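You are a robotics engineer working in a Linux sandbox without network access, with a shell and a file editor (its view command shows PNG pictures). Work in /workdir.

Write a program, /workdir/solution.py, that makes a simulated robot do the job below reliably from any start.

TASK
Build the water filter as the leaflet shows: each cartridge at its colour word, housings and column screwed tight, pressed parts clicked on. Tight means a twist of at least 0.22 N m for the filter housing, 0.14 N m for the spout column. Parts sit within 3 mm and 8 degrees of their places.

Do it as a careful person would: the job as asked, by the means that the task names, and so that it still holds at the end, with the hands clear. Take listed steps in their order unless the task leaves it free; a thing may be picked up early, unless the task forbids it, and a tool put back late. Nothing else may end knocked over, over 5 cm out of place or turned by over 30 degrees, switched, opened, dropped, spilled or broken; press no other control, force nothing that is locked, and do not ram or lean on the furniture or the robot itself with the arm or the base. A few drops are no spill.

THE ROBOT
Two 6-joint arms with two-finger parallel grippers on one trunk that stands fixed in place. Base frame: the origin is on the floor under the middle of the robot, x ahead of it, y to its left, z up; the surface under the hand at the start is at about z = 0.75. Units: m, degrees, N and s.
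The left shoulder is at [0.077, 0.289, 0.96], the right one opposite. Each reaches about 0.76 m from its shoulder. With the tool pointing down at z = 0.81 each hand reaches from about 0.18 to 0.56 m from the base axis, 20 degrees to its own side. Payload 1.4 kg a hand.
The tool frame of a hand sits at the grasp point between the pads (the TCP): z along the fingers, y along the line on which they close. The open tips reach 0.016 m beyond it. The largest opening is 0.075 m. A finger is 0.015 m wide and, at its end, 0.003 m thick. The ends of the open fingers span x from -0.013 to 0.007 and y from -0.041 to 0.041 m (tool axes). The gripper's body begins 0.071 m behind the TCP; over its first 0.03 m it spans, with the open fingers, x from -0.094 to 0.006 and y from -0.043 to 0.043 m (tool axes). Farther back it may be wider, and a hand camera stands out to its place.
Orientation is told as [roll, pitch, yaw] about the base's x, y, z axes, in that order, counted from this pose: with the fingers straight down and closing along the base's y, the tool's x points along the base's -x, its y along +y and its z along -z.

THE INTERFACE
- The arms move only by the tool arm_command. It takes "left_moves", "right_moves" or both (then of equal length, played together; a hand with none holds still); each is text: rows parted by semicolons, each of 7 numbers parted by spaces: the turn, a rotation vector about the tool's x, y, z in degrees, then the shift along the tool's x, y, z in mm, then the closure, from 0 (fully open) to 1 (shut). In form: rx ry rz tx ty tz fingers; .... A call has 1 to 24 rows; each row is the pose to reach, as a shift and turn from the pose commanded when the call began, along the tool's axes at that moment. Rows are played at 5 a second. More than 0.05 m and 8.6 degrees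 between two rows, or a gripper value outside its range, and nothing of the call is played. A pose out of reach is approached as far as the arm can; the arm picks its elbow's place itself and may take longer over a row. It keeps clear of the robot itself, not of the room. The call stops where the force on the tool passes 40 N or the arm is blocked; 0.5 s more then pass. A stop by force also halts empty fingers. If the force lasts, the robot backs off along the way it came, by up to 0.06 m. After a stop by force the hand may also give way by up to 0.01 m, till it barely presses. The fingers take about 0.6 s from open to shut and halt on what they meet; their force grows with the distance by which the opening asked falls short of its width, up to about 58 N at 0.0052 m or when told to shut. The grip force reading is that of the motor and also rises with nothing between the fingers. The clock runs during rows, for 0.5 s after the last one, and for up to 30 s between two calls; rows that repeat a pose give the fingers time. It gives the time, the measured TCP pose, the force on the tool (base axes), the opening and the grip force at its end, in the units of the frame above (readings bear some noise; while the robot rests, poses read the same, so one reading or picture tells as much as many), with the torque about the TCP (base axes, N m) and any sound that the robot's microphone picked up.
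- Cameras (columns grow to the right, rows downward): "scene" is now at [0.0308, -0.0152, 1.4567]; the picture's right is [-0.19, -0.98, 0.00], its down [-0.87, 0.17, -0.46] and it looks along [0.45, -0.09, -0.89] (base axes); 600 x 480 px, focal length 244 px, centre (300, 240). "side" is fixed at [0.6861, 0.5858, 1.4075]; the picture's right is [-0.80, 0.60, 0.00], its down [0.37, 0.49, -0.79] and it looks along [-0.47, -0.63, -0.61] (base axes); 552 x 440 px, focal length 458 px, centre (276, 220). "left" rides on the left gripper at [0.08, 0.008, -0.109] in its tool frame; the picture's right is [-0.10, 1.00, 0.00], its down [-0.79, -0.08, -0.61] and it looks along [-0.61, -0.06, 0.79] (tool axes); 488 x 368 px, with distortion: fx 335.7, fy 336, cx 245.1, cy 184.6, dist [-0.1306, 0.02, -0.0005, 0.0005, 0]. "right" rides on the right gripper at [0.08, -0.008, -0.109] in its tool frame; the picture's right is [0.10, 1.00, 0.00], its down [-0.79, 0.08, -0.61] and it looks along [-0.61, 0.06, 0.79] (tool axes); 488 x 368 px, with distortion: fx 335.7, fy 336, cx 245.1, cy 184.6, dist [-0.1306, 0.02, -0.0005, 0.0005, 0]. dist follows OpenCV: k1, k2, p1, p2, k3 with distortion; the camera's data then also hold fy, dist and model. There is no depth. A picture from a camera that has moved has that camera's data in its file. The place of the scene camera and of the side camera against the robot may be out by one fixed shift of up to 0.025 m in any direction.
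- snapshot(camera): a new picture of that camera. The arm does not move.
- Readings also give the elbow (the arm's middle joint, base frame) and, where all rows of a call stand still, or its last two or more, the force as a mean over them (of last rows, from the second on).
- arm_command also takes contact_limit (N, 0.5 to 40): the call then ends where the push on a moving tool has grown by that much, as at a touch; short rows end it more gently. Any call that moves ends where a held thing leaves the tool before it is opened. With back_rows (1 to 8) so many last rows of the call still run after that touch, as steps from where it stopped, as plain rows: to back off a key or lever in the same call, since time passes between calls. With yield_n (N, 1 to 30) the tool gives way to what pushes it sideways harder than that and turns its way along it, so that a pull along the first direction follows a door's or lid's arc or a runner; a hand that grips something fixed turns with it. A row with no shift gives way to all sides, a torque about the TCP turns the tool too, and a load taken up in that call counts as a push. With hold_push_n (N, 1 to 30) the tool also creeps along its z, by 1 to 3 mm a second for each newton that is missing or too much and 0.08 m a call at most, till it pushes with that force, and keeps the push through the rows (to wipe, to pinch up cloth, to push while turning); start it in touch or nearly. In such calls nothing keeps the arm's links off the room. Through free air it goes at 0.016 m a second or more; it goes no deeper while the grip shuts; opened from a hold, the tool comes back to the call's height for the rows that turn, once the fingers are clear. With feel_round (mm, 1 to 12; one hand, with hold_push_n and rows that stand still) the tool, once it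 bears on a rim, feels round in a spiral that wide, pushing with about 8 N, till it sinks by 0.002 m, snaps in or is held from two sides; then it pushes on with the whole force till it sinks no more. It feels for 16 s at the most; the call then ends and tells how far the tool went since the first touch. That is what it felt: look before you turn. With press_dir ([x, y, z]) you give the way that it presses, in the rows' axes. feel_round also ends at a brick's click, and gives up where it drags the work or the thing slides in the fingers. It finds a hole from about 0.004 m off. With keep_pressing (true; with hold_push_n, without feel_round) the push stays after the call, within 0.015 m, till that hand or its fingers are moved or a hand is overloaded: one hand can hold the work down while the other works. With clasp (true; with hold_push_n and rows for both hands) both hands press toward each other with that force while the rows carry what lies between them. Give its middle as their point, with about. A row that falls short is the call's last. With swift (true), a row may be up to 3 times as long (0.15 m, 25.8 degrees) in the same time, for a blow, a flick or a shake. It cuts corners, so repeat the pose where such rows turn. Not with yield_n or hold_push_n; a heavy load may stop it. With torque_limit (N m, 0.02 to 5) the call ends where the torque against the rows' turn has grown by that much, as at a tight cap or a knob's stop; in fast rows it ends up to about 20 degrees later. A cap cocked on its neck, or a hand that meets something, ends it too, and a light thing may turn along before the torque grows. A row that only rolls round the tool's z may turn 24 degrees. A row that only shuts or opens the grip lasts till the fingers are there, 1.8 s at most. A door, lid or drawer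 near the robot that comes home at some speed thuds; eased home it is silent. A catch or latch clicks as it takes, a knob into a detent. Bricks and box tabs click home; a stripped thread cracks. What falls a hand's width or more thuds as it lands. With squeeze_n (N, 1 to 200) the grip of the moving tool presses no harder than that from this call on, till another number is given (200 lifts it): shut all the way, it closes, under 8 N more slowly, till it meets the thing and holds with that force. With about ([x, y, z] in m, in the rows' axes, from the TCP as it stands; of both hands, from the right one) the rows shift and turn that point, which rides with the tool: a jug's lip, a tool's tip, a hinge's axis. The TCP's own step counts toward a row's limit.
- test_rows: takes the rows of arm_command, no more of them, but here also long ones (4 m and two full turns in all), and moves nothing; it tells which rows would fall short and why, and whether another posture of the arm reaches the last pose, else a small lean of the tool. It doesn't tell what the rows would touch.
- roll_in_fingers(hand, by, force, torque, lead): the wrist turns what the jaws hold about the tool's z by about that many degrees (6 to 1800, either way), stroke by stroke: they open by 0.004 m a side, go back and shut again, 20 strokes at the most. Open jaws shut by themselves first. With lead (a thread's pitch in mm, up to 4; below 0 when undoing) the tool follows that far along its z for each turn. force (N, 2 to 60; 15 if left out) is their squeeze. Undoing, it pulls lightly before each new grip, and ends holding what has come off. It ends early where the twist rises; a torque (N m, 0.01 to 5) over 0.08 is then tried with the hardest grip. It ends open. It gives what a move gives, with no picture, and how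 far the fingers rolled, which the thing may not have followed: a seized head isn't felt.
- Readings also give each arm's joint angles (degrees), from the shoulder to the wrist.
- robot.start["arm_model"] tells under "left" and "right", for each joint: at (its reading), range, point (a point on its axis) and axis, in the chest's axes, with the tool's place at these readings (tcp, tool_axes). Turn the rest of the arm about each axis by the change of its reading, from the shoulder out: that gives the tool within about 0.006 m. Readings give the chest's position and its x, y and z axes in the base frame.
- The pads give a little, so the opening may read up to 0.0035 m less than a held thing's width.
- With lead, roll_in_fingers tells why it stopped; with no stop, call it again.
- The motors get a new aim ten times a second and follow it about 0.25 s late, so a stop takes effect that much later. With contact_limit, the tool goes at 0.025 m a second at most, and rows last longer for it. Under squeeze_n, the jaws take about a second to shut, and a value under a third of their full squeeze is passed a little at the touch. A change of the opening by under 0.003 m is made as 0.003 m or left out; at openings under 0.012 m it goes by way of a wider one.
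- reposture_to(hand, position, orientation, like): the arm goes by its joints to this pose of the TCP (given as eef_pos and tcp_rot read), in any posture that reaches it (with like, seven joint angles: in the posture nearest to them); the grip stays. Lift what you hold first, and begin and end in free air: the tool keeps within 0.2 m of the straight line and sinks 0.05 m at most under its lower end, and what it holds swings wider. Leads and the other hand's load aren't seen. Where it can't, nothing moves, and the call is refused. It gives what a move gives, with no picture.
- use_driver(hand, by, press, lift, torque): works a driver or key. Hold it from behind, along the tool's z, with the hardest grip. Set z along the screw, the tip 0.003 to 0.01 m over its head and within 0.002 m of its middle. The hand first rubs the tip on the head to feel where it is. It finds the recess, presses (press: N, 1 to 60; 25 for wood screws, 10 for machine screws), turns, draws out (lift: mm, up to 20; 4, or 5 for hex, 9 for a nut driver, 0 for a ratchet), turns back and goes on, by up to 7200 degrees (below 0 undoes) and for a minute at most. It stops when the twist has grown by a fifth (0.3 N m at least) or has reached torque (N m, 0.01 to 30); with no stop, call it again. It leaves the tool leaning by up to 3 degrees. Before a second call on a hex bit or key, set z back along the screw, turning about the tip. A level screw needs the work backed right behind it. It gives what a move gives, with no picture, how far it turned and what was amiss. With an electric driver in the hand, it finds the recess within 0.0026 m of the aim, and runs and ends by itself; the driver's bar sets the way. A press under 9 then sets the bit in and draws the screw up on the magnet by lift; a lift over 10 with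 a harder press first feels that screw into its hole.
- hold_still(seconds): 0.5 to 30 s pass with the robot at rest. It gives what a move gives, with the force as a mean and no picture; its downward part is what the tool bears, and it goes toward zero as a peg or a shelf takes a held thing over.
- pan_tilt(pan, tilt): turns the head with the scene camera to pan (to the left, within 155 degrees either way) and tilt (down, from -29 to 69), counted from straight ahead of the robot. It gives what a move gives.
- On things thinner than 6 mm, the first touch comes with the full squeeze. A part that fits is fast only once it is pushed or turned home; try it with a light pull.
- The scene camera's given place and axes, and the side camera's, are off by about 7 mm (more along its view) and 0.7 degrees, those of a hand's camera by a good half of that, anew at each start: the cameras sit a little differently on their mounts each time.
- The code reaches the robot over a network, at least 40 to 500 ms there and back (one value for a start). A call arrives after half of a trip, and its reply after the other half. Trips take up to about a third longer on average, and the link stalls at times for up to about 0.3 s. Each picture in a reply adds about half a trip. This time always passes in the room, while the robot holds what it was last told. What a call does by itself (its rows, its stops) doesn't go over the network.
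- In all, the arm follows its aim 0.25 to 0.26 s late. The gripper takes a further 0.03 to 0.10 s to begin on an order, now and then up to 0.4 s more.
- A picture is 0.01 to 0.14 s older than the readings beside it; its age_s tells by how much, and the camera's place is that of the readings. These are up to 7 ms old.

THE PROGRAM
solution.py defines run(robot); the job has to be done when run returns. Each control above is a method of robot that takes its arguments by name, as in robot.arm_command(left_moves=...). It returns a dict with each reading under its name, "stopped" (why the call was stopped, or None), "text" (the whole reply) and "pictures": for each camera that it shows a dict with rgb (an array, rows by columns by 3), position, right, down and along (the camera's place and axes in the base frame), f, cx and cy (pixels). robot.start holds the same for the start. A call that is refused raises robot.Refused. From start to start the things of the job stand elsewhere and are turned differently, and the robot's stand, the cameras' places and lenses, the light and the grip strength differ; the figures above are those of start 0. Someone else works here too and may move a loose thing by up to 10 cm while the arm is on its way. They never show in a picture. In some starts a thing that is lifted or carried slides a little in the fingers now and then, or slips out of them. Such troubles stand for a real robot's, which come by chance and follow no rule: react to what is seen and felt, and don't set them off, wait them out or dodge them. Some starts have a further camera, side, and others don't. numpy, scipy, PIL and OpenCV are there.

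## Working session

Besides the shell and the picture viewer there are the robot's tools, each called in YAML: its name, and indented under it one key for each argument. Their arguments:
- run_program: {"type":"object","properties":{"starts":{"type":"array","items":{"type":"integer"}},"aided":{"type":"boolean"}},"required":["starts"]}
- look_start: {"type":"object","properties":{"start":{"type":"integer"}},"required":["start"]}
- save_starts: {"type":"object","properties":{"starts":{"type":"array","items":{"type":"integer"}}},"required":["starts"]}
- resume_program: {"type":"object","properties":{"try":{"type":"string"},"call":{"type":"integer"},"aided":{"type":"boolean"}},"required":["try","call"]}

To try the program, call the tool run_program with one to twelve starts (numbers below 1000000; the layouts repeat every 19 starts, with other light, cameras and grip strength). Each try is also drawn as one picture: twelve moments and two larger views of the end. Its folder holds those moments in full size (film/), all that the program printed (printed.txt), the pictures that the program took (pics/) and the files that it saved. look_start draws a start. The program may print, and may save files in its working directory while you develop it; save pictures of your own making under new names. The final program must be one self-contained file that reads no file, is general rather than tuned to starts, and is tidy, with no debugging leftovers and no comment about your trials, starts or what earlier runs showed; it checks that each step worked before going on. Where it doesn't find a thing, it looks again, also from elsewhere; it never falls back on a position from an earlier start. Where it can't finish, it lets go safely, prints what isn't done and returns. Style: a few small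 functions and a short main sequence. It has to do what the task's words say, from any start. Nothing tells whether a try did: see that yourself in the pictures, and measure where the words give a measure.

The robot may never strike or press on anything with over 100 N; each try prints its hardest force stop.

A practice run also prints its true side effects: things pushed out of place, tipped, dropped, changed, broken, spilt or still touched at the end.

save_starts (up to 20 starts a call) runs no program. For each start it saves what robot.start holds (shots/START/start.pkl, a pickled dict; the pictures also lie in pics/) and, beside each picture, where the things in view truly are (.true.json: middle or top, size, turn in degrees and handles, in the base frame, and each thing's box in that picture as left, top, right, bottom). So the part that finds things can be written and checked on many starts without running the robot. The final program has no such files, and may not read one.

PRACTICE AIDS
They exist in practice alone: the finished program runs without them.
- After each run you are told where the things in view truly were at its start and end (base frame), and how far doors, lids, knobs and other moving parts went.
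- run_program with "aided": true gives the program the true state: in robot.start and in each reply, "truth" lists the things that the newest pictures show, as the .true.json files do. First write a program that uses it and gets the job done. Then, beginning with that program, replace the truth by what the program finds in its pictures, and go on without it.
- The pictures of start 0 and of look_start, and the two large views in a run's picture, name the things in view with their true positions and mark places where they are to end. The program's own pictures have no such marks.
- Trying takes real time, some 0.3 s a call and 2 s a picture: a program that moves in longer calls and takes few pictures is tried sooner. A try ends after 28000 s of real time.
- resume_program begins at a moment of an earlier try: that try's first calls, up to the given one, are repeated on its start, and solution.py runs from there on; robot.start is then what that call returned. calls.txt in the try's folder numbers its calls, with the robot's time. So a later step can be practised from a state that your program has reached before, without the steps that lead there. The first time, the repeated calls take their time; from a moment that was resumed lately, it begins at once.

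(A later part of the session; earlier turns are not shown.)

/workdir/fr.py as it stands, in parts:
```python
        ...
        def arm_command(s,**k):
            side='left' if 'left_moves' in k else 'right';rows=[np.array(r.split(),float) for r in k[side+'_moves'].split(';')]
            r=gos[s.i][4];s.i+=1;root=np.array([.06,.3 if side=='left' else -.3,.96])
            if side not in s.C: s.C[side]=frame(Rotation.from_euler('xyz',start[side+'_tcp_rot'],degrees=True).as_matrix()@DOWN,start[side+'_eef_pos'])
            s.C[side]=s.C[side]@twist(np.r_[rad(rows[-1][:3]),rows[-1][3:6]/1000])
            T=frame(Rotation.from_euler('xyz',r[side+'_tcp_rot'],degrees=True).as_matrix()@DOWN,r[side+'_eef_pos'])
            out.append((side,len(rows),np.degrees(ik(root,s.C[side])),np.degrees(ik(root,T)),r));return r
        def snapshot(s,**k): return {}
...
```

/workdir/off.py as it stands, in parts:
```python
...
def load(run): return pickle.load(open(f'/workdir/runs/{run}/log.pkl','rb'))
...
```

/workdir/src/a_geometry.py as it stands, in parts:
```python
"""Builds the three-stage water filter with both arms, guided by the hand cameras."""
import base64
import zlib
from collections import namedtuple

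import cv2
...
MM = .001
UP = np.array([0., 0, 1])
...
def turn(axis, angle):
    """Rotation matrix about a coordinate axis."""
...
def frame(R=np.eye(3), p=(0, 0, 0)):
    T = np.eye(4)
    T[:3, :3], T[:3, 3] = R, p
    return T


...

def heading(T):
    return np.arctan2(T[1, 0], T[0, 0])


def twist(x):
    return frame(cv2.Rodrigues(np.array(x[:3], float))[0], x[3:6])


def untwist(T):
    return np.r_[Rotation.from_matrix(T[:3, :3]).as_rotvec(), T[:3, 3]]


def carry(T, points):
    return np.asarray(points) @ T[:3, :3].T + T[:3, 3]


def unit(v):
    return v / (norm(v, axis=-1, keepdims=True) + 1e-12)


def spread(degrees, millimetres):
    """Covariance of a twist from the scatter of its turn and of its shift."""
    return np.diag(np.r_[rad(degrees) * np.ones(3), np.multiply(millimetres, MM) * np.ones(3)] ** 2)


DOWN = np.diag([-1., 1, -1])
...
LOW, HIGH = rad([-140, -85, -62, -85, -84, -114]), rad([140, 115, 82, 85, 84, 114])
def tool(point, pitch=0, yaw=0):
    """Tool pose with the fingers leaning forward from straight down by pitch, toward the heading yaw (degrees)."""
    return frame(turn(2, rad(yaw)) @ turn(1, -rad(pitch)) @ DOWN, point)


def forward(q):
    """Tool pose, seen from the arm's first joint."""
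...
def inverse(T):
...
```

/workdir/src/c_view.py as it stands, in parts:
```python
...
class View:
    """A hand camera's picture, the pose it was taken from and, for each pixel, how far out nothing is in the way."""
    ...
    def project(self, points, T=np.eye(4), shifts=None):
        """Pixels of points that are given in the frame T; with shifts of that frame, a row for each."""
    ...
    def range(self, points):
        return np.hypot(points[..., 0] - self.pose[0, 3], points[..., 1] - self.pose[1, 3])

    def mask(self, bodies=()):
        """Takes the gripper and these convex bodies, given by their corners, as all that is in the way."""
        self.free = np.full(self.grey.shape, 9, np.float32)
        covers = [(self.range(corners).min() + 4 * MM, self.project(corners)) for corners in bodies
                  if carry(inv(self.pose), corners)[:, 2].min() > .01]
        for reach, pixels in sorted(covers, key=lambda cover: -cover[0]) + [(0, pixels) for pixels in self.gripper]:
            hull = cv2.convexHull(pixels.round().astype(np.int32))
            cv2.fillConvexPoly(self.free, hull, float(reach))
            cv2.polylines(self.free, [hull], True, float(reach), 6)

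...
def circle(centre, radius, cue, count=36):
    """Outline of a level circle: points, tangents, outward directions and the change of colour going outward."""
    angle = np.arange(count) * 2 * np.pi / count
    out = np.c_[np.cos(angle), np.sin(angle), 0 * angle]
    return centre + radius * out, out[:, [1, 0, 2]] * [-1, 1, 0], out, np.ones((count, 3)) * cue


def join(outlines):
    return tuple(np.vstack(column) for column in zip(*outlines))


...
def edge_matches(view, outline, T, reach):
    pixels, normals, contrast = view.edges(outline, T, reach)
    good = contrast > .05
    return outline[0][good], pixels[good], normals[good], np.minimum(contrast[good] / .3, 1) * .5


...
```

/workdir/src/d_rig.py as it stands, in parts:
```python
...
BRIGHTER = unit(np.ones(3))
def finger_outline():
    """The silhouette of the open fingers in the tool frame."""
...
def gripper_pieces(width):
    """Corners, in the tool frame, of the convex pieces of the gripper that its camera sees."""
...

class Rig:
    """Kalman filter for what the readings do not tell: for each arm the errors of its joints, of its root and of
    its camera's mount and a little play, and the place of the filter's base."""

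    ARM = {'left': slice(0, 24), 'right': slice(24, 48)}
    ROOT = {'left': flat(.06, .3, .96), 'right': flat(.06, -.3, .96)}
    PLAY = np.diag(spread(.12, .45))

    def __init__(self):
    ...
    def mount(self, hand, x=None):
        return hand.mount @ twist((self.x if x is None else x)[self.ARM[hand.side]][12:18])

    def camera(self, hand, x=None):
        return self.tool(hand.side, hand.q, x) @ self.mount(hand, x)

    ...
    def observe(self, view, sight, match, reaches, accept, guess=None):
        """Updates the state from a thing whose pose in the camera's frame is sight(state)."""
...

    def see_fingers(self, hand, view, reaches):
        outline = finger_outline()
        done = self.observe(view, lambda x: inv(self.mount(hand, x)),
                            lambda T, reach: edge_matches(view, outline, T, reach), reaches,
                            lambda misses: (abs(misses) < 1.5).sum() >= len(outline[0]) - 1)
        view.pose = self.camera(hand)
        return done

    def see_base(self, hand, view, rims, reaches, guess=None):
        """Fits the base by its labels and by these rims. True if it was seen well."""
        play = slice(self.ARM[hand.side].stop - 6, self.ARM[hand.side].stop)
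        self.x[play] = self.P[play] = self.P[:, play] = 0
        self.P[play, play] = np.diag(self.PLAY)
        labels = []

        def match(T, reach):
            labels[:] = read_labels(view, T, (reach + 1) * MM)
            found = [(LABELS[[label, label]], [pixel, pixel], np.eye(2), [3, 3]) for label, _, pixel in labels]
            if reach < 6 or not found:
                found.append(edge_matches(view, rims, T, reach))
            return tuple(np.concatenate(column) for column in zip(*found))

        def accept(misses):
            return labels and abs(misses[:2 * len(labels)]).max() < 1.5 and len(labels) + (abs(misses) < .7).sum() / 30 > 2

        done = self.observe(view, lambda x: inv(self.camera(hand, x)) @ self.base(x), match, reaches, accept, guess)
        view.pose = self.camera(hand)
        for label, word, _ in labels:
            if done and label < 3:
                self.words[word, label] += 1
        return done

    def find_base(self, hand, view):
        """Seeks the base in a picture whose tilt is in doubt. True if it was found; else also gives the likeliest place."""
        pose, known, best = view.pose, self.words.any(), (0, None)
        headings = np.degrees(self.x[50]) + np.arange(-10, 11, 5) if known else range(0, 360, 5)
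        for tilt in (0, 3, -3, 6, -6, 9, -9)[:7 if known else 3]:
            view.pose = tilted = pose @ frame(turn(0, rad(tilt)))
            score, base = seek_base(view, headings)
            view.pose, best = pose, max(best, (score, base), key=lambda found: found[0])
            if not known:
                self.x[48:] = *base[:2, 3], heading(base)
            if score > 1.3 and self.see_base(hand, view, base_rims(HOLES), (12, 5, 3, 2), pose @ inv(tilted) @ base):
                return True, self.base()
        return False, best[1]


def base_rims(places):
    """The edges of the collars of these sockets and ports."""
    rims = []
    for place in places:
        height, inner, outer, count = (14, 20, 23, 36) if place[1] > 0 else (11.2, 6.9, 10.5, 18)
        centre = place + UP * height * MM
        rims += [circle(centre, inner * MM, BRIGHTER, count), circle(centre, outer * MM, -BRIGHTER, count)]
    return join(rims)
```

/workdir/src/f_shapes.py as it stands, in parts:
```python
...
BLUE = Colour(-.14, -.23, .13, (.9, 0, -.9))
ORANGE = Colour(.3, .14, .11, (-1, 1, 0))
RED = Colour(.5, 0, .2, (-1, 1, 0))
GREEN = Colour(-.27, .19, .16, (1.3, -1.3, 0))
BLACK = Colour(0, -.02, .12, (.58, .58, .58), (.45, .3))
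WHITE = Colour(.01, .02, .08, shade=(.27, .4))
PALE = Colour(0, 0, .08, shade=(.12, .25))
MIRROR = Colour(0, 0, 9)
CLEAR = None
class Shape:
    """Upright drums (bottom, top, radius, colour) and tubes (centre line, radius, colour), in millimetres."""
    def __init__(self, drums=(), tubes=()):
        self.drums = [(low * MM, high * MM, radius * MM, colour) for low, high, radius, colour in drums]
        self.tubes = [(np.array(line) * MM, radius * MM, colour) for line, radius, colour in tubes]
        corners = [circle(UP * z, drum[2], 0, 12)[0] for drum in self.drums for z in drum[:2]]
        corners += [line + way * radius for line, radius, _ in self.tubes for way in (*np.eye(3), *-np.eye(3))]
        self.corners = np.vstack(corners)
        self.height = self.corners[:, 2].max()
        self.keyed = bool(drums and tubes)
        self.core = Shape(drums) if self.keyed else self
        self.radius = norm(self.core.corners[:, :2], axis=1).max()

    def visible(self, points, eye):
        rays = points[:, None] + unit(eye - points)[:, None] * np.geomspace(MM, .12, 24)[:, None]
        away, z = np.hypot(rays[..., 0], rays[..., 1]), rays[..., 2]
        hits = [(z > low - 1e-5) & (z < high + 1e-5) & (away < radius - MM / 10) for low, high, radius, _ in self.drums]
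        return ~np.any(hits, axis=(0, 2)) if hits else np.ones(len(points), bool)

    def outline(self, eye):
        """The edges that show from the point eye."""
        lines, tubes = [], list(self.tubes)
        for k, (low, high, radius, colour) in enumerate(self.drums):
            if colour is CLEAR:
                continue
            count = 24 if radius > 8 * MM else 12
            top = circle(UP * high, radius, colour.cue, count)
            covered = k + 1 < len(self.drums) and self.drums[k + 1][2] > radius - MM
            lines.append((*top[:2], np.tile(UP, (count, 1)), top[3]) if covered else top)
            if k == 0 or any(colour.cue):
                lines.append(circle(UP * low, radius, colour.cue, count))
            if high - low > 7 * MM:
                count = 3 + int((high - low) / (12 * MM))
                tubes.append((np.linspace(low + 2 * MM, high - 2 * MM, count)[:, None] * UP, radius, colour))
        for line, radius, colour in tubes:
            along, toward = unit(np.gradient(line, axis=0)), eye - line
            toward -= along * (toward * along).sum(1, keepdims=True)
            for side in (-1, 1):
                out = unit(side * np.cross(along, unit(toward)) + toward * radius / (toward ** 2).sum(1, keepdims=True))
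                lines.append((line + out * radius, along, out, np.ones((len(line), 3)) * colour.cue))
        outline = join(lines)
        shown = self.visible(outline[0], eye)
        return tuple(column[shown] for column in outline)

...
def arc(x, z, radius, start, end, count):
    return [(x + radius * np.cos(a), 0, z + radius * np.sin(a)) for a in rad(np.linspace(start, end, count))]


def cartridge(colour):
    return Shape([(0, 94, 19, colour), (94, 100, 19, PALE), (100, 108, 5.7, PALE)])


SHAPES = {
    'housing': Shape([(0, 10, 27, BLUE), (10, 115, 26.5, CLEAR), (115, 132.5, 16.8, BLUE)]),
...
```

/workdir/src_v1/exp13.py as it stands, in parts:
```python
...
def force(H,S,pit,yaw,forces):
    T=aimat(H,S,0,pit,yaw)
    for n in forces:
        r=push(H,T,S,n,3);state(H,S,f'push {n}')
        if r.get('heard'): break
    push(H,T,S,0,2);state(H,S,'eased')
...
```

```bash
cd /workdir; cut -c1-170 runs/011_start4/dev.txt | grep -v "#" | head -50; grep -A14 "sq 20 y 37" runs/018_start4/dev.txt | cut -c1-170; grep -n -i "spout" runs/018_start4/dev.txt | cut -c1-150; tail -14 runs/018_start4/dev.txt | cut -c1-170
```

```text
True
hang 239.99999999999997 4.1217313 3.5514321
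yaw 60.28304037461095 pit 0
   22.5 0 21.147676058188544 -1.6914482519485574 [-2.6, -0.7, 0.8] 0.021
   22.5 9 21.358409075425268 4.394323410904288 [-1.9, -0.8, -3.6] 0.0078
   22.5 -1 20.71773052501579 3.4795999070478256 [1.6, 0.4, 2.0] 0.0083
  truth [('housing seal', [0.474, 0.041, 0.79], -63.0, 17, [0.777, 0.804]), ('housing seal', [0.473, -0.04, 0.79], -56.0, 16, [0.778, 0.802]), ('housing seal', [0.472, -0
MARK 171
True
hang 29.999999999999996 4.0688314 3.7375555
yaw 30.375644690478666 pit 5
   -4 0 -2.6569909205735316 -1.3076764891506443 [-2.2, -1.1, 0.4] 0.075
   -15 0 -10.572447766299808 -0.6237720694159954 [2.0, 2.4, 0.3] 0.075
   -15 9 -12.771638824786628 9.87985664787705 [-0.1, 0.5, -0.3] 0.075
   -15 -1 -12.692646799301972 2.499208819123022 [2.6, 1.6, 6.7] 0.075
   -4 1 -1.837725365442505 2.775871293627885 [-2.3, -1.5, 0.1] 0.075
  truth [('housing seal', [0.474, 0.041, 0.79], -63.0, 17, [0.777, 0.804]), ('housing seal', [0.473, -0.04, 0.79], -57.0, 15, [0.779, 0.801]), ('housing seal', [0.472, -0
MARK 184
False
hang 239.99999999999997 4.259134 3.6585252
yaw 60.37564469047862 pit 20
   22.5 0 23.190033742389225 0.49088531755991927 [0.4, -0.7, 3.0] 0.021
   22.5 9 23.046546098161294 2.6628314712703327 [-0.1, -0.2, -4.9] 0.0075
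   22.5 -1 23.306208182134522 1.4669770673630955 [-0.6, 0.8, 1.5] 0.0075
  truth [('housing seal', [0.472, 0.042, 0.782], -63.0, 0, [0.78, 0.785]), ('housing seal', [0.473, -0.041, 0.782], -56.0, 0, [0.78, 0.785]), ('housing seal', [0.472, -0.
MARK 198
  sq 20 y 37 37.8 [ 1.39 -2.1  -1.72] lean [0.1 0.5] F [1.1, -0.7, -2.9] [0.06, 0.04, 0.26] w 0.0291 stop None
  sq 20 y 34 35.0 [ 2.02 -2.2  -1.9 ] lean [0.3 0.6] F [-0.8, -0.9, -4.4] [-0.08, 0.02, 0.13] w 0.0291 stop None
  sq 20 y 31 32.2 [ 1.33 -2.36 -1.67] lean [0.4 0.5] F [-0.2, -1.3, -4.2] [-0.09, -0.03, 0.21] w 0.0291 stop None
  sq 20 y 28 29.4 [ 1.53 -2.47 -1.61] lean [0.3 0.8] F [-1.0, -2.6, -4.6] [0.05, -0.02, 0.27] w 0.0291 stop None
[]
  sq 30 y 37 37.9 [-2.18  2.56  2.43] lean [-0.6 -0.4] F [2.3, 0.6, -0.1] [-0.04, 0.1, 0.13] w 0.029 stop None
  sq 30 y 34 35.2 [-2.05  2.34  1.85] lean [-0.4 -0.2] F [0.6, -0.6, 1.5] [0.09, -0.03, 0.19] w 0.029 stop None
  sq 30 y 31 32.6 [-1.77  2.58  1.81] lean [-0.5 -0.2] F [0.2, -0.7, 2.2] [0.06, -0.09, 0.22] w 0.029 stop None
  sq 30 y 28 29.9 [-1.83  3.22  1.78] lean [-0.8  0.1] F [2.2, -1.0, 0.4] [0.0, 0.05, 0.25] w 0.0288 stop None
[]
  left [ 0.87 -0.01  1.44]
MARK 331
spout seen 0.49 [-1.98  1.47  0.22] [-0.3  0.5] -176.02060747645373
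 at grasp [0.37 0.11 0.29]
 width 0.0077 54.0
78:spout seen 0.49 [-1.98  1.47  0.22] [-0.3  0.5] -176.02060747645373
 width 0.0077 54.0
 in hand q 0.47 seen 0.75 [ 0.1 -1.7  0.1  1.4  0.2 -2.1] lean [-1.8 -0.1] width 0.0077
MARK 339
 in hand q 0.55 seen 0.72 [ 0.2  0.1  0.8  0.5 -0.1 -1.5] lean [ 0.5 -0.5] width 0.0077
 base True [ 0.   0.   0.  -0.1  0.9  0. ] off [ 0.37 -2.78 26.11]
     [-0.3  0.2]
  peck (0, 0) [ 0.39 -1.43  5.2 ] lean [1.3 0.9] F [0.6, -0.6, -0.6] [0.01, 0.02, 0.02] w 0.0077 stop None
  push 4 [ 0.11 -1.68 -0.64] lean [0.7 0.4] F [1.1, 0.8, 5.2] [-0.02, 0.11, 0.01] w 0.0077 stop None
   #345 640s arm_command {}  {'heard': 'snap'}
  push 8 [-0.25 -1.8  -2.73] lean [0.6 0.3] F [0.9, 0.3, 10.4] [-0.06, 0.28, -0.01] w 0.0077 stop None
  eased [ 0.03 -0.59 -1.31] lean [0.3 0.2] F [-0.4, -0.4, 0.7] [0.02, 0.16, -0.11] w 0.0077 stop None
 in hand q 0.54 seen 0.74 [-0.  -0.5  0.2  0.3 -0.2  0. ] lean [-0.1  0.1] width 0.0077
  left [1.03 0.39 2.43]
MARK 351
```

```bash
cd /workdir; python3 - <<'EOF'
p='src/f_shapes.py';s=open(p).read()
s=s[:s.index("SHAPES = {")]
s=s.replace('''    def visible(self, points, eye):''','''    def sunk(self, depth):
        """The same shape, of which nothing shows below this height."""
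        shape = copy.copy(self)
        shape.hidden = depth
        return shape

    def visible(self, points, eye):''')
s=s.replace("        return ~np.any(hits, axis=(0, 2)) if hits else np.ones(len(points), bool)","        return (points[:, 2] > self.hidden) & ~(np.any(hits, axis=(0, 2)) if hits else np.False_)")
s=s.replace("self.height = self.corners[:, 2].max()","self.height, self.hidden = self.corners[:, 2].max(), -1")
s=s.replace('''    def outline(self, eye):''','''    def blocks(self, T):
        """The room that the shape takes at the pose T."""
        rods = [(UP * low, UP * high, radius) for low, high, radius, _ in self.drums]
        rods += [(line[0], line[-1] * [1, 1, 0] + UP * line[:, 2].max(), radius) for line, radius, _ in self.tubes]
        rods = rods if self.drums else [(UP * self.height, UP * self.height, self.radius)]
        return [block(*carry(T, [a, b]), radius, radius * norm(np.cross(T[:3, :3] @ unit(b - a), UP))) for a, b, radius in rods]

    def outline(self, eye):''')
s+='''# How many there are, the heights at which to grip, the squeeze, and the headings of the grip for a part with a front.
Part = namedtuple('Part', 'shape count levels squeeze turns', defaults=(None,))
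WALL = 25.8 * MM
PARTS = {
    'housing': Part(Shape([(0, 10, 27, BLUE), (10, 115, 26.5, CLEAR), (115, 132.5, 16.8, BLUE)]), 3, (77, 126), 35),
    'orange cartridge': Part(cartridge(ORANGE), 1, (70, 90), 30),
    'black cartridge': Part(cartridge(BLACK), 1, (70, 90), 30),
    'white cartridge': Part(cartridge(WHITE), 1, (70, 90), 30),
    'cap': Part(Shape([(.8, 13.7, 11.8, BLUE)]), 3, (10,), 50),
    'knob': Part(Shape([(.7, 16, 13, GREEN)]), 1, (11,), 50),
    'limiter': Part(Shape([(1, 19.7, 6.2, RED)]), 1, (17.5,), 20),
    'seal': Part(Shape(tubes=[([(x, z, 2) for x, _, z in arc(0, 0, WALL / MM, 0, 350, 36)], 2.15, BLACK)]), 3, (-1, 1), 8),
    'column': Part(Shape([(0, 55, 15, MIRROR), (55, 60, 9.5, PALE), (60, 73, 5.5, PALE)]), 1, (42,), 30),
    'elbow': Part(Shape([(0, 34, 14.5, PALE), (34, 37, 12, PALE)],
                        [([(x, 0, 30) for x in (16, 18, 20)], 6.5, PALE), ([(x, 0, 30) for x in (23, 25, 27)], 5, PALE)]),
                  1, (22,), 50, (180, 165, 195, 150, 210, 0, 15, -15)),
    'strainer': Part(Shape([(1, 19.5, 6.4, PALE)]), 1, (17.5,), 20),
    'spout': Part(Shape([(0, 27, 9.6, MIRROR), (27, 29.5, 7, PALE), (29.5, 62, 4.2, MIRROR)],
                        [(arc(21, 67.5, 21, 180, 90, 5) + [(31, 0, 88.5), (40, 0, 88.5)] + arc(50, 75.5, 13, 90, 0, 4)
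                          + [(63, 0, 70), (63, 0, 65)], 4.2, MIRROR)]), 1, (55,), 50, (180, 0)),
}
'''
open(p,'w').write(s)
p='src/a_geometry.py';s=open(p).read();s=s.replace("import base64\n","import base64\nimport copy\nimport itertools\n")
s=s.replace('''def heading(T):''','''def raised(T, height):
    return frame(p=UP * height) @ T


def heading(T):''')
s=s.replace('''def spread(degrees, millimetres):
    """Covariance of a twist from the scatter of its turn and of its shift."""
    return np.diag(np.r_[rad(degrees) * np.ones(3), np.multiply(millimetres, MM) * np.ones(3)] ** 2)
''','''def spread(degrees, millimetres, height=0):
    """Covariance of a twist from the scatter of its turn, about a point at this height, and of its shift."""
    scatter = np.diag(np.r_[rad(degrees) * np.ones(3), np.multiply(millimetres, MM) * np.ones(3)])
    scatter[3:, :3] = np.cross(UP * height, scatter[:3, :3]).T
    return scatter @ scatter.T
''')
s=s.rstrip('\n')+'''


# ---------------------------------------------------------------- clearance

def block(a, b, radius, extra=0):
    """An obstacle: all that lies within the radius of the line from a to b, seen from above, up to the line's top."""
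    return [*a[:2], *b[:2], radius, max(a[2], b[2]) + extra]


def clearance(T, balls, blocks):
    """The least gap between balls (x, y, z, radius), given in the frame T, and these obstacles."""
    points, blocks = carry(T, balls[:, :3])[:, None], np.asarray(blocks)
    offset, line = points[..., :2] - blocks[:, :2], blocks[:, 2:4] - blocks[:, :2]
    offset = offset - line * np.clip((offset * line).sum(2) / ((line ** 2).sum(1) + 1e-9), 0, 1)[..., None]
    aside, above = np.sqrt((offset ** 2).sum(2)) - blocks[:, 4], points[..., 2] - blocks[:, 5]
    gaps = np.where((aside > 0) & (above > 0), np.sqrt(aside ** 2 + above ** 2), np.maximum(aside, above))
    return (gaps - balls[:, 3:]).min()


@functools.cache
def gripper_balls(width):
    """Balls in the tool frame that fill the fingers, the gripper's body, the wrist and the camera."""
    balls = []
    for z in 14.5, 8, 0, -8, -17, -28, -40, -52, -62:
        near, far, r = (np.interp(-z, (-16, 17, 52, 62), row) for row in ((6.5, 9, 12, 12), (-6, -29, -54, -85), (1.5, 3, 9.5, 9.5)))
        balls += [(x, side * (width / MM / 2 + r), z, r) for x in np.linspace(near - r, far + r, 3) for side in (-1, 1)]
    balls += [(x, y, z, 14) for x in (-80, -43, -6) for y in (-34, -12, 12, 34) for z in (-79, -110)]
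    balls += [(-44, 0, z, 38) for z in (-140, -175, -210)] + [(x, 0, -120, 8) for x in (20, 40, 60)]
    return np.array(balls + [(90, y, -121, 18) for y in (-8, 8)]) * MM


TRUNK = [block((0, -.43, .853), (0, .43, .853), .16)] + [block((.06, y, 1), (.06, y, 1), .062) for y in (-.3, .3)]
'''
s=s.replace("import itertools\n","import functools\nimport itertools\n")
open(p,'w').write(s)
p='src/c_view.py';s=open(p).read();s=s.replace("self.range(corners).min() + 4 * MM","self.range(corners).min() + 2 * MM");open(p,'w').write(s)
EOF
cat > src/e_hand.py <<'EOF'

# ---------------------------------------------------------------- one arm

FRICTION = rad([.27, .8, .58, .42, .35, .35])
STIFFNESS = np.array([80, 80, 80, 10, 10, 10])
BACKLASH = rad([.07, 0, 0, 0, 0, 0])
OPEN = 75 * MM


def camera_pose(picture):
    u, _, v = np.linalg.svd(np.c_[picture['right'], picture['down'], picture['along']])
    return frame(u @ v, picture['position'])


class Hand:
    """One arm. It takes and gives true poses, and leads each joint by as much as friction holds it back."""

    def __init__(self, robot, rig, side):
        self.robot, self.rig, self.side, self.root = robot, rig, side, Rig.ROOT[side]
        self.outward, self.way, self.read, self.opening = np.sign(self.root[1, 3]), np.zeros(6), None, OPEN
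        self.trusted, self.aligned, self.brightest, self.load = True, False, 0, None
        self.note(robot.start)
        self.aim = self.read.copy()
        self.mount = inv(self.root @ forward(self.read)) @ camera_pose(robot.start['pictures'][side])

    def note(self, reply):
        turned = Rotation.from_euler('xyz', reply[self.side + '_tcp_rot'], degrees=True).as_matrix()
        self.note_pose(frame(turned @ DOWN, reply[self.side + '_eef_pos']))
        self.width, self.torque = reply[self.side + '_width'], reply[self.side + '_ft_torque'][2]

    def note_pose(self, T):
        read = inverse(inv(self.root) @ T)
        if self.read is not None:
            self.way = np.where(abs(read - self.read) > rad(.15), np.sign(read - self.read), self.way)
        self.read, self.q = read, read - BACKLASH * self.way

    def pose(self):
        return self.rig.tool(self.side, self.q)

    def joints(self, T):
        return self.rig.joints(self.side, T)

    def azimuth(self, point):
        return np.degrees(np.arctan2(*(point - self.root[:3, 3])[1::-1]))

    def reaches(self, T):
        q = self.joints(T)
        return bool(np.all((q > LOW) & (q < HIGH))
                    and (T[0, 3] > .38 or clearance(self.root @ forward(q), gripper_balls(OPEN), TRUNK) > 0))

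    def nearest(self, T, inward=0):
        """The pose drawn in toward the shoulder, and farther in or leaning forward where it is out of reach."""
        out = unit((T[:3, 3] - self.root[:3, 3]) * [1, 1, 0])
        for back, lean in sorted(itertools.product(range(-60, 201, 15), range(0, 41, 8)), key=lambda c: abs(c[0]) + 3 * c[1]):
            pose = frame(twist([*np.cross(out, UP) * rad(lean), 0, 0, 0])[:3, :3] @ T[:3, :3], T[:3, 3] - out * (inward + back * MM))
            if self.reaches(pose) and self.joints(pose)[2] > LOW[2] + rad(4):
                return pose

    def send(self, aims, **options):
        """Plays these joint aims as rows."""
        back, rows = inv(forward(self.aim)), []
        for aim in aims:
            x = untwist(back @ forward(aim))
            rows.append(' '.join(f'{v:.3f}' for v in (*np.degrees(x[:3]), *x[3:] / MM, 1 - self.opening / OPEN)))
        reply = self.robot.arm_command(**{self.side + '_moves': '; '.join(rows)}, **options)
        self.note(reply)
        self.aim = aims[-1].copy()
        if reply['stopped'] or any('out of reach' in key for key in reply):
            self.aim, self.trusted = self.read.copy(), False
        return reply

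    def play(self, *aims, rest=1, **options):
        """Goes through these joint aims, and rests at the last."""
        rows = [self.aim]
        for aim in aims:
            rows += in_steps(rows[-1], aim)
        rows = rows[1:] + rows[-1:] * rest
        for k in range(0, len(rows), 24):
            reply = self.send(rows[k:k + 24], **options)
            if reply['stopped']:
                break
        return reply

    def follow(self, poses, free=True, **options):
        """Moves through these poses. After a free move, the joints' lag shows where the aim really is."""
        start, at, aims, lead = self.q, self.q.copy(), [], self.aim - self.q
        for pose in poses:
            q = np.clip(self.joints(pose), LOW - .02, HIGH + .02)
            going = abs(q - at) > rad(.07)
            lead[going], at[going] = (FRICTION * np.sign(q - at))[going], q[going]
            aims.append(q + lead)
        reply = self.play(*aims, **options)
        if reply['stopped'] and not options:
            raise Mishap(reply['stopped'])
        if free and not reply['stopped']:
            slid = (abs(self.q - start) > rad(1)) & (abs(lead) == FRICTION)
            self.aim += slid * (.5 if self.trusted else 1) * (self.q + lead - self.aim)
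            self.aim, self.trusted = self.q + np.clip(self.aim - self.q, -1.3 * FRICTION, 1.3 * FRICTION), True
        return reply

    def path(self, goals, step=35 * MM):
        poses = [self.pose()]
        for goal in goals:
            poses += sweep(self.root, poses[-1], goal, step)
            poses += poses[-1:] * (step > 20 * MM and goal is not goals[-1])
        return poses[1:]

    def go(self, *goals, step=35 * MM, **options):
        return self.follow(self.path(goals, step), **options)

    def strain(self, T, force):
        """The joint aims with which the hand, at the pose T, pushes down on what it holds with this force."""
        q = self.joints(T)
        return q - force * self.motion(q)[:, 2] / STIFFNESS

    def motion(self, q):
        """How the foot of the held thing moves with each joint."""
        feet = np.array([(self.rig.tool(self.side, q + d) @ self.load.local)[:3, 3] for d in np.eye(7, 6) * 1e-6])
        return (feet[:6] - feet[6]) / 1e-6

    def jaws(self, width, rest=3, **options):
        self.opening = min(width, OPEN)
        return self.play(rest=rest, **options)

    def look(self):
        """A new picture. The first ones with open fingers also tell how the camera sits on the hand."""
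        picture = self.robot.snapshot(camera=self.side)['pictures'][self.side]
        self.note_pose(camera_pose(picture) @ inv(self.mount))
        if not self.aligned and self.width > OPEN - MM / 2:
            self.brightest = np.maximum(self.brightest, picture['rgb'])
            self.aligned = any(self.rig.see_fingers(self, View({**picture, 'rgb': rgb}, self.rig.camera(self)))
                               for rgb in (picture['rgb'], self.brightest))
        view = View(picture, self.rig.camera(self))
        view.gripper, view.hand, view.q = view.project(gripper_pieces(self.width), self.pose()), self, self.q
        view.mask()
        return view


class Mishap(Exception):
    """A step did not go as meant."""


def in_steps(start, end):
    """Joint aims from start to end, near enough to each other for one row each."""
    x = untwist(inv(forward(start)) @ forward(end))
    count = int(max(norm(x[:3]) / rad(8), norm(x[3:]) / (46 * MM))) + 1
    return [start + (end - start) * k / count for k in range(1, count + 1)]


def sweep(root, start, end, step):
    """Poses from start to end, eased, on an arc round the arm's first joint."""
    def polar(T):
        x, y, z = T[:3, 3] - root[:3, 3]
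        return np.array([np.hypot(x, y), np.arctan2(y, x), z]), turn(2, -np.arctan2(y, x)) @ T[:3, :3]

    (a, Ra), (b, Rb) = polar(start), polar(end)
    roll = inverse(inv(root) @ end)[5] - inverse(inv(root) @ start)[5]
    lean = Rotation.from_matrix(Ra.T @ Rb @ turn(2, -roll)).as_rotvec()
    length = norm((b - a) * [1, max(a[0], b[0]), 1])
    count = int(1.25 * max(length / step, (norm(lean) + abs(roll - b[1] + a[1])) / rad(7.5))) + 1
    poses = []
    for t in np.arange(1, count + 1) / count:
        t = .5 * t + .5 * t * t * (3 - 2 * t)
        out, swing, z = a + (b - a) * t
        R = turn(2, swing) @ Ra @ cv2.Rodrigues(lean * t)[0] @ turn(2, roll * t)
        poses.append(frame(R, root[:3, 3] + [out * np.cos(swing), out * np.sin(swing), z]))
    return poses
EOF
python3 - <<'EOF'
p='/workdir/src/d_rig.py';s=open(p).read()
old=s[s.index("    def see_fingers"):s.index("    def see_base")]
s=s.replace(old,'''    def see_fingers(self, hand, view):
        outline = finger_outline()
        return self.observe(view, lambda x: inv(self.mount(hand, x)),
                            lambda T, reach: edge_matches(view, outline, T, reach), (16, 8, 4, 2),
                            lambda misses: (abs(misses) < 1.5).sum() >= len(outline[0]) - 1)

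''')
s=s.replace("def see_base(self, hand, view, rims, reaches, guess=None):\n        \"\"\"Fits the base by its labels and by these rims.","def see_base(self, view, reaches=(8, 4, 2), guess=None):\n        \"\"\"Fits the base by its labels and its collars.")
s=s.replace("        play = slice(self.ARM[hand.side].stop - 6, self.ARM[hand.side].stop)\n","        hand, labels = view.hand, []\n        play = slice(self.ARM[hand.side].stop - 6, self.ARM[hand.side].stop)\n").replace("        labels = []\n\n        def match","\n        def match").replace("edge_matches(view, rims, T, reach)","edge_matches(view, RIMS, T, reach)")
s=s.replace("def find_base(self, hand, view):","def find_base(self, view):").replace("self.see_base(hand, view, base_rims(HOLES), (12, 5, 3, 2),","self.see_base(view, (12, 5, 3, 2),")
old=s[s.index("\n\ndef base_rims"):]
s=s.replace(old,"\n")
s=s.replace("class Rig:",'''def collar(hole):
    """The height and the inner and outer radius of the collar round a socket or a port."""
    return np.array((14, 20, 23) if hole[1] > 0 else (11.2, 6.9, 10.5)) * MM


RIMS = join([circle(hole + UP * collar(hole)[0], radius, cue, 36 if radius > 15 * MM else 18)
             for hole in HOLES for radius, cue in zip(collar(hole)[1:], (BRIGHTER, -BRIGHTER))])


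class Rig:''')
open(p,'w').write(s)
EOF
sed -n 25,150p src/d_rig.py
```

```text
    rings = (14, 6.5, -6, 3), (-17, 9, -29, 6), (-52, 12, -54, 19), (-64, 12, -60, 21)
    pieces = [ring(side, *a) + ring(side, *b) for side in (-1, 1) for a, b in zip(rings, rings[1:])]
    pieces.append([(x, y, z) for x in (10, -60) for y in (-75, 75) for z in (-61, -75)])
    return np.array(pieces) * MM


def collar(hole):
    """The height and the inner and outer radius of the collar round a socket or a port."""
    return np.array((14, 20, 23) if hole[1] > 0 else (11.2, 6.9, 10.5)) * MM


RIMS = join([circle(hole + UP * collar(hole)[0], radius, cue, 36 if radius > 15 * MM else 18)
             for hole in HOLES for radius, cue in zip(collar(hole)[1:], (BRIGHTER, -BRIGHTER))])


class Rig:
    """Kalman filter for what the readings do not tell: for each arm the errors of its joints, of its root and of
    its camera's mount and a little play, and the place of the filter's base."""

    ARM = {'left': slice(0, 24), 'right': slice(24, 48)}
    ROOT = {'left': flat(.06, .3, .96), 'right': flat(.06, -.3, .96)}
    PLAY = np.diag(spread(.12, .45))

    def __init__(self):
        arm = np.r_[rad([1, 1.2, 1.2, 2, 2, 2]) ** 2, np.diag(spread(.6, 5)), np.diag(spread(.5, (4, 3, 5))), self.PLAY]
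        self.x = np.zeros(51)
        self.P = np.diag(np.r_[arm, arm, .01, .01, .1])
        self.words = np.zeros((3, 3))

    def tool(self, side, q, x=None):
        errors = (self.x if x is None else x)[self.ARM[side]]
        return self.ROOT[side] @ twist(errors[6:12]) @ forward(q + errors[:6]) @ twist(errors[18:])

    def joints(self, side, T):
        errors = self.x[self.ARM[side]]
        return inverse(inv(self.ROOT[side] @ twist(errors[6:12])) @ T @ inv(twist(errors[18:]))) - errors[:6]

    def mount(self, hand, x=None):
        return hand.mount @ twist((self.x if x is None else x)[self.ARM[hand.side]][12:18])

    def camera(self, hand, x=None):
        return self.tool(hand.side, hand.q, x) @ self.mount(hand, x)

    def base(self, x=None):
        x, y, yaw = (self.x if x is None else x)[48:]
        return flat(x, y, TABLE, yaw)

    def loosen_base(self, millimetres, degrees):
        self.P[48:, 48:] += np.diag(np.diag(spread(degrees, millimetres))[[3, 4, 2]])

    def observe(self, view, sight, match, reaches, accept, guess=None):
        """Updates the state from a thing whose pose in the camera's frame is sight(state)."""
        x = self.x
        for reaches in reaches, reaches[-1:]:
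            seen = sight(x)
            H = np.array([untwist(inv(seen) @ sight(x + d * 1e-6)) / 1e-6 for d in np.eye(len(x))]).T
            expected, doubt = view.pose @ seen @ twist(H @ (self.x - x)), H @ self.P @ H.T
            change, left, misses = adjust(view, expected, doubt, match, reaches, guess)
            if not accept(misses) or change @ inv(doubt) @ change > 50:
                return False
            gain = self.P @ H.T @ inv(doubt)
            x, guess = self.x + gain @ change, expected @ twist(change)
        self.x, self.P = x, self.P - gain @ (doubt - left) @ gain.T
        return True

    def see_fingers(self, hand, view):
        outline = finger_outline()
        return self.observe(view, lambda x: inv(self.mount(hand, x)),
                            lambda T, reach: edge_matches(view, outline, T, reach), (16, 8, 4, 2),
                            lambda misses: (abs(misses) < 1.5).sum() >= len(outline[0]) - 1)

    def see_base(self, view, reaches=(8, 4, 2), guess=None):
        """Fits the base by its labels and its collars. True if it was seen well."""
        hand, labels = view.hand, []
        play = slice(self.ARM[hand.side].stop - 6, self.ARM[hand.side].stop)
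        self.x[play] = self.P[play] = self.P[:, play] = 0
        self.P[play, play] = np.diag(self.PLAY)

        def match(T, reach):
            labels[:] = read_labels(view, T, (reach + 1) * MM)
            found = [(LABELS[[label, label]], [pixel, pixel], np.eye(2), [3, 3]) for label, _, pixel in labels]
            if reach < 6 or not found:
                found.append(edge_matches(view, RIMS, T, reach))
            return tuple(np.concatenate(column) for column in zip(*found))

        def accept(misses):
            return labels and abs(misses[:2 * len(labels)]).max() < 1.5 and len(labels) + (abs(misses) < .7).sum() / 30 > 2

        done = self.observe(view, lambda x: inv(self.camera(hand, x)) @ self.base(x), match, reaches, accept, guess)
        view.pose = self.camera(hand)
        for label, word, _ in labels:
            if done and label < 3:
                self.words[word, label] += 1
        return done

    def find_base(self, view):
        """Seeks the base in a picture whose tilt is in doubt. True if it was found; else also gives the likeliest place."""
        pose, known, best = view.pose, self.words.any(), (0, None)
        headings = np.degrees(self.x[50]) + np.arange(-10, 11, 5) if known else range(0, 360, 5)
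        for tilt in (0, 3, -3, 6, -6, 9, -9)[:7 if known else 3]:
            view.pose = tilted = pose @ frame(turn(0, rad(tilt)))
            score, base = seek_base(view, headings)
            view.pose, best = pose, max(best, (score, base), key=lambda found: found[0])
            if not known:
                self.x[48:] = *base[:2, 3], heading(base)
            if score > 1.3 and self.see_base(view, (12, 5, 3, 2), pose @ inv(tilted) @ base):
                return True, self.base()
        return False, best[1]
```

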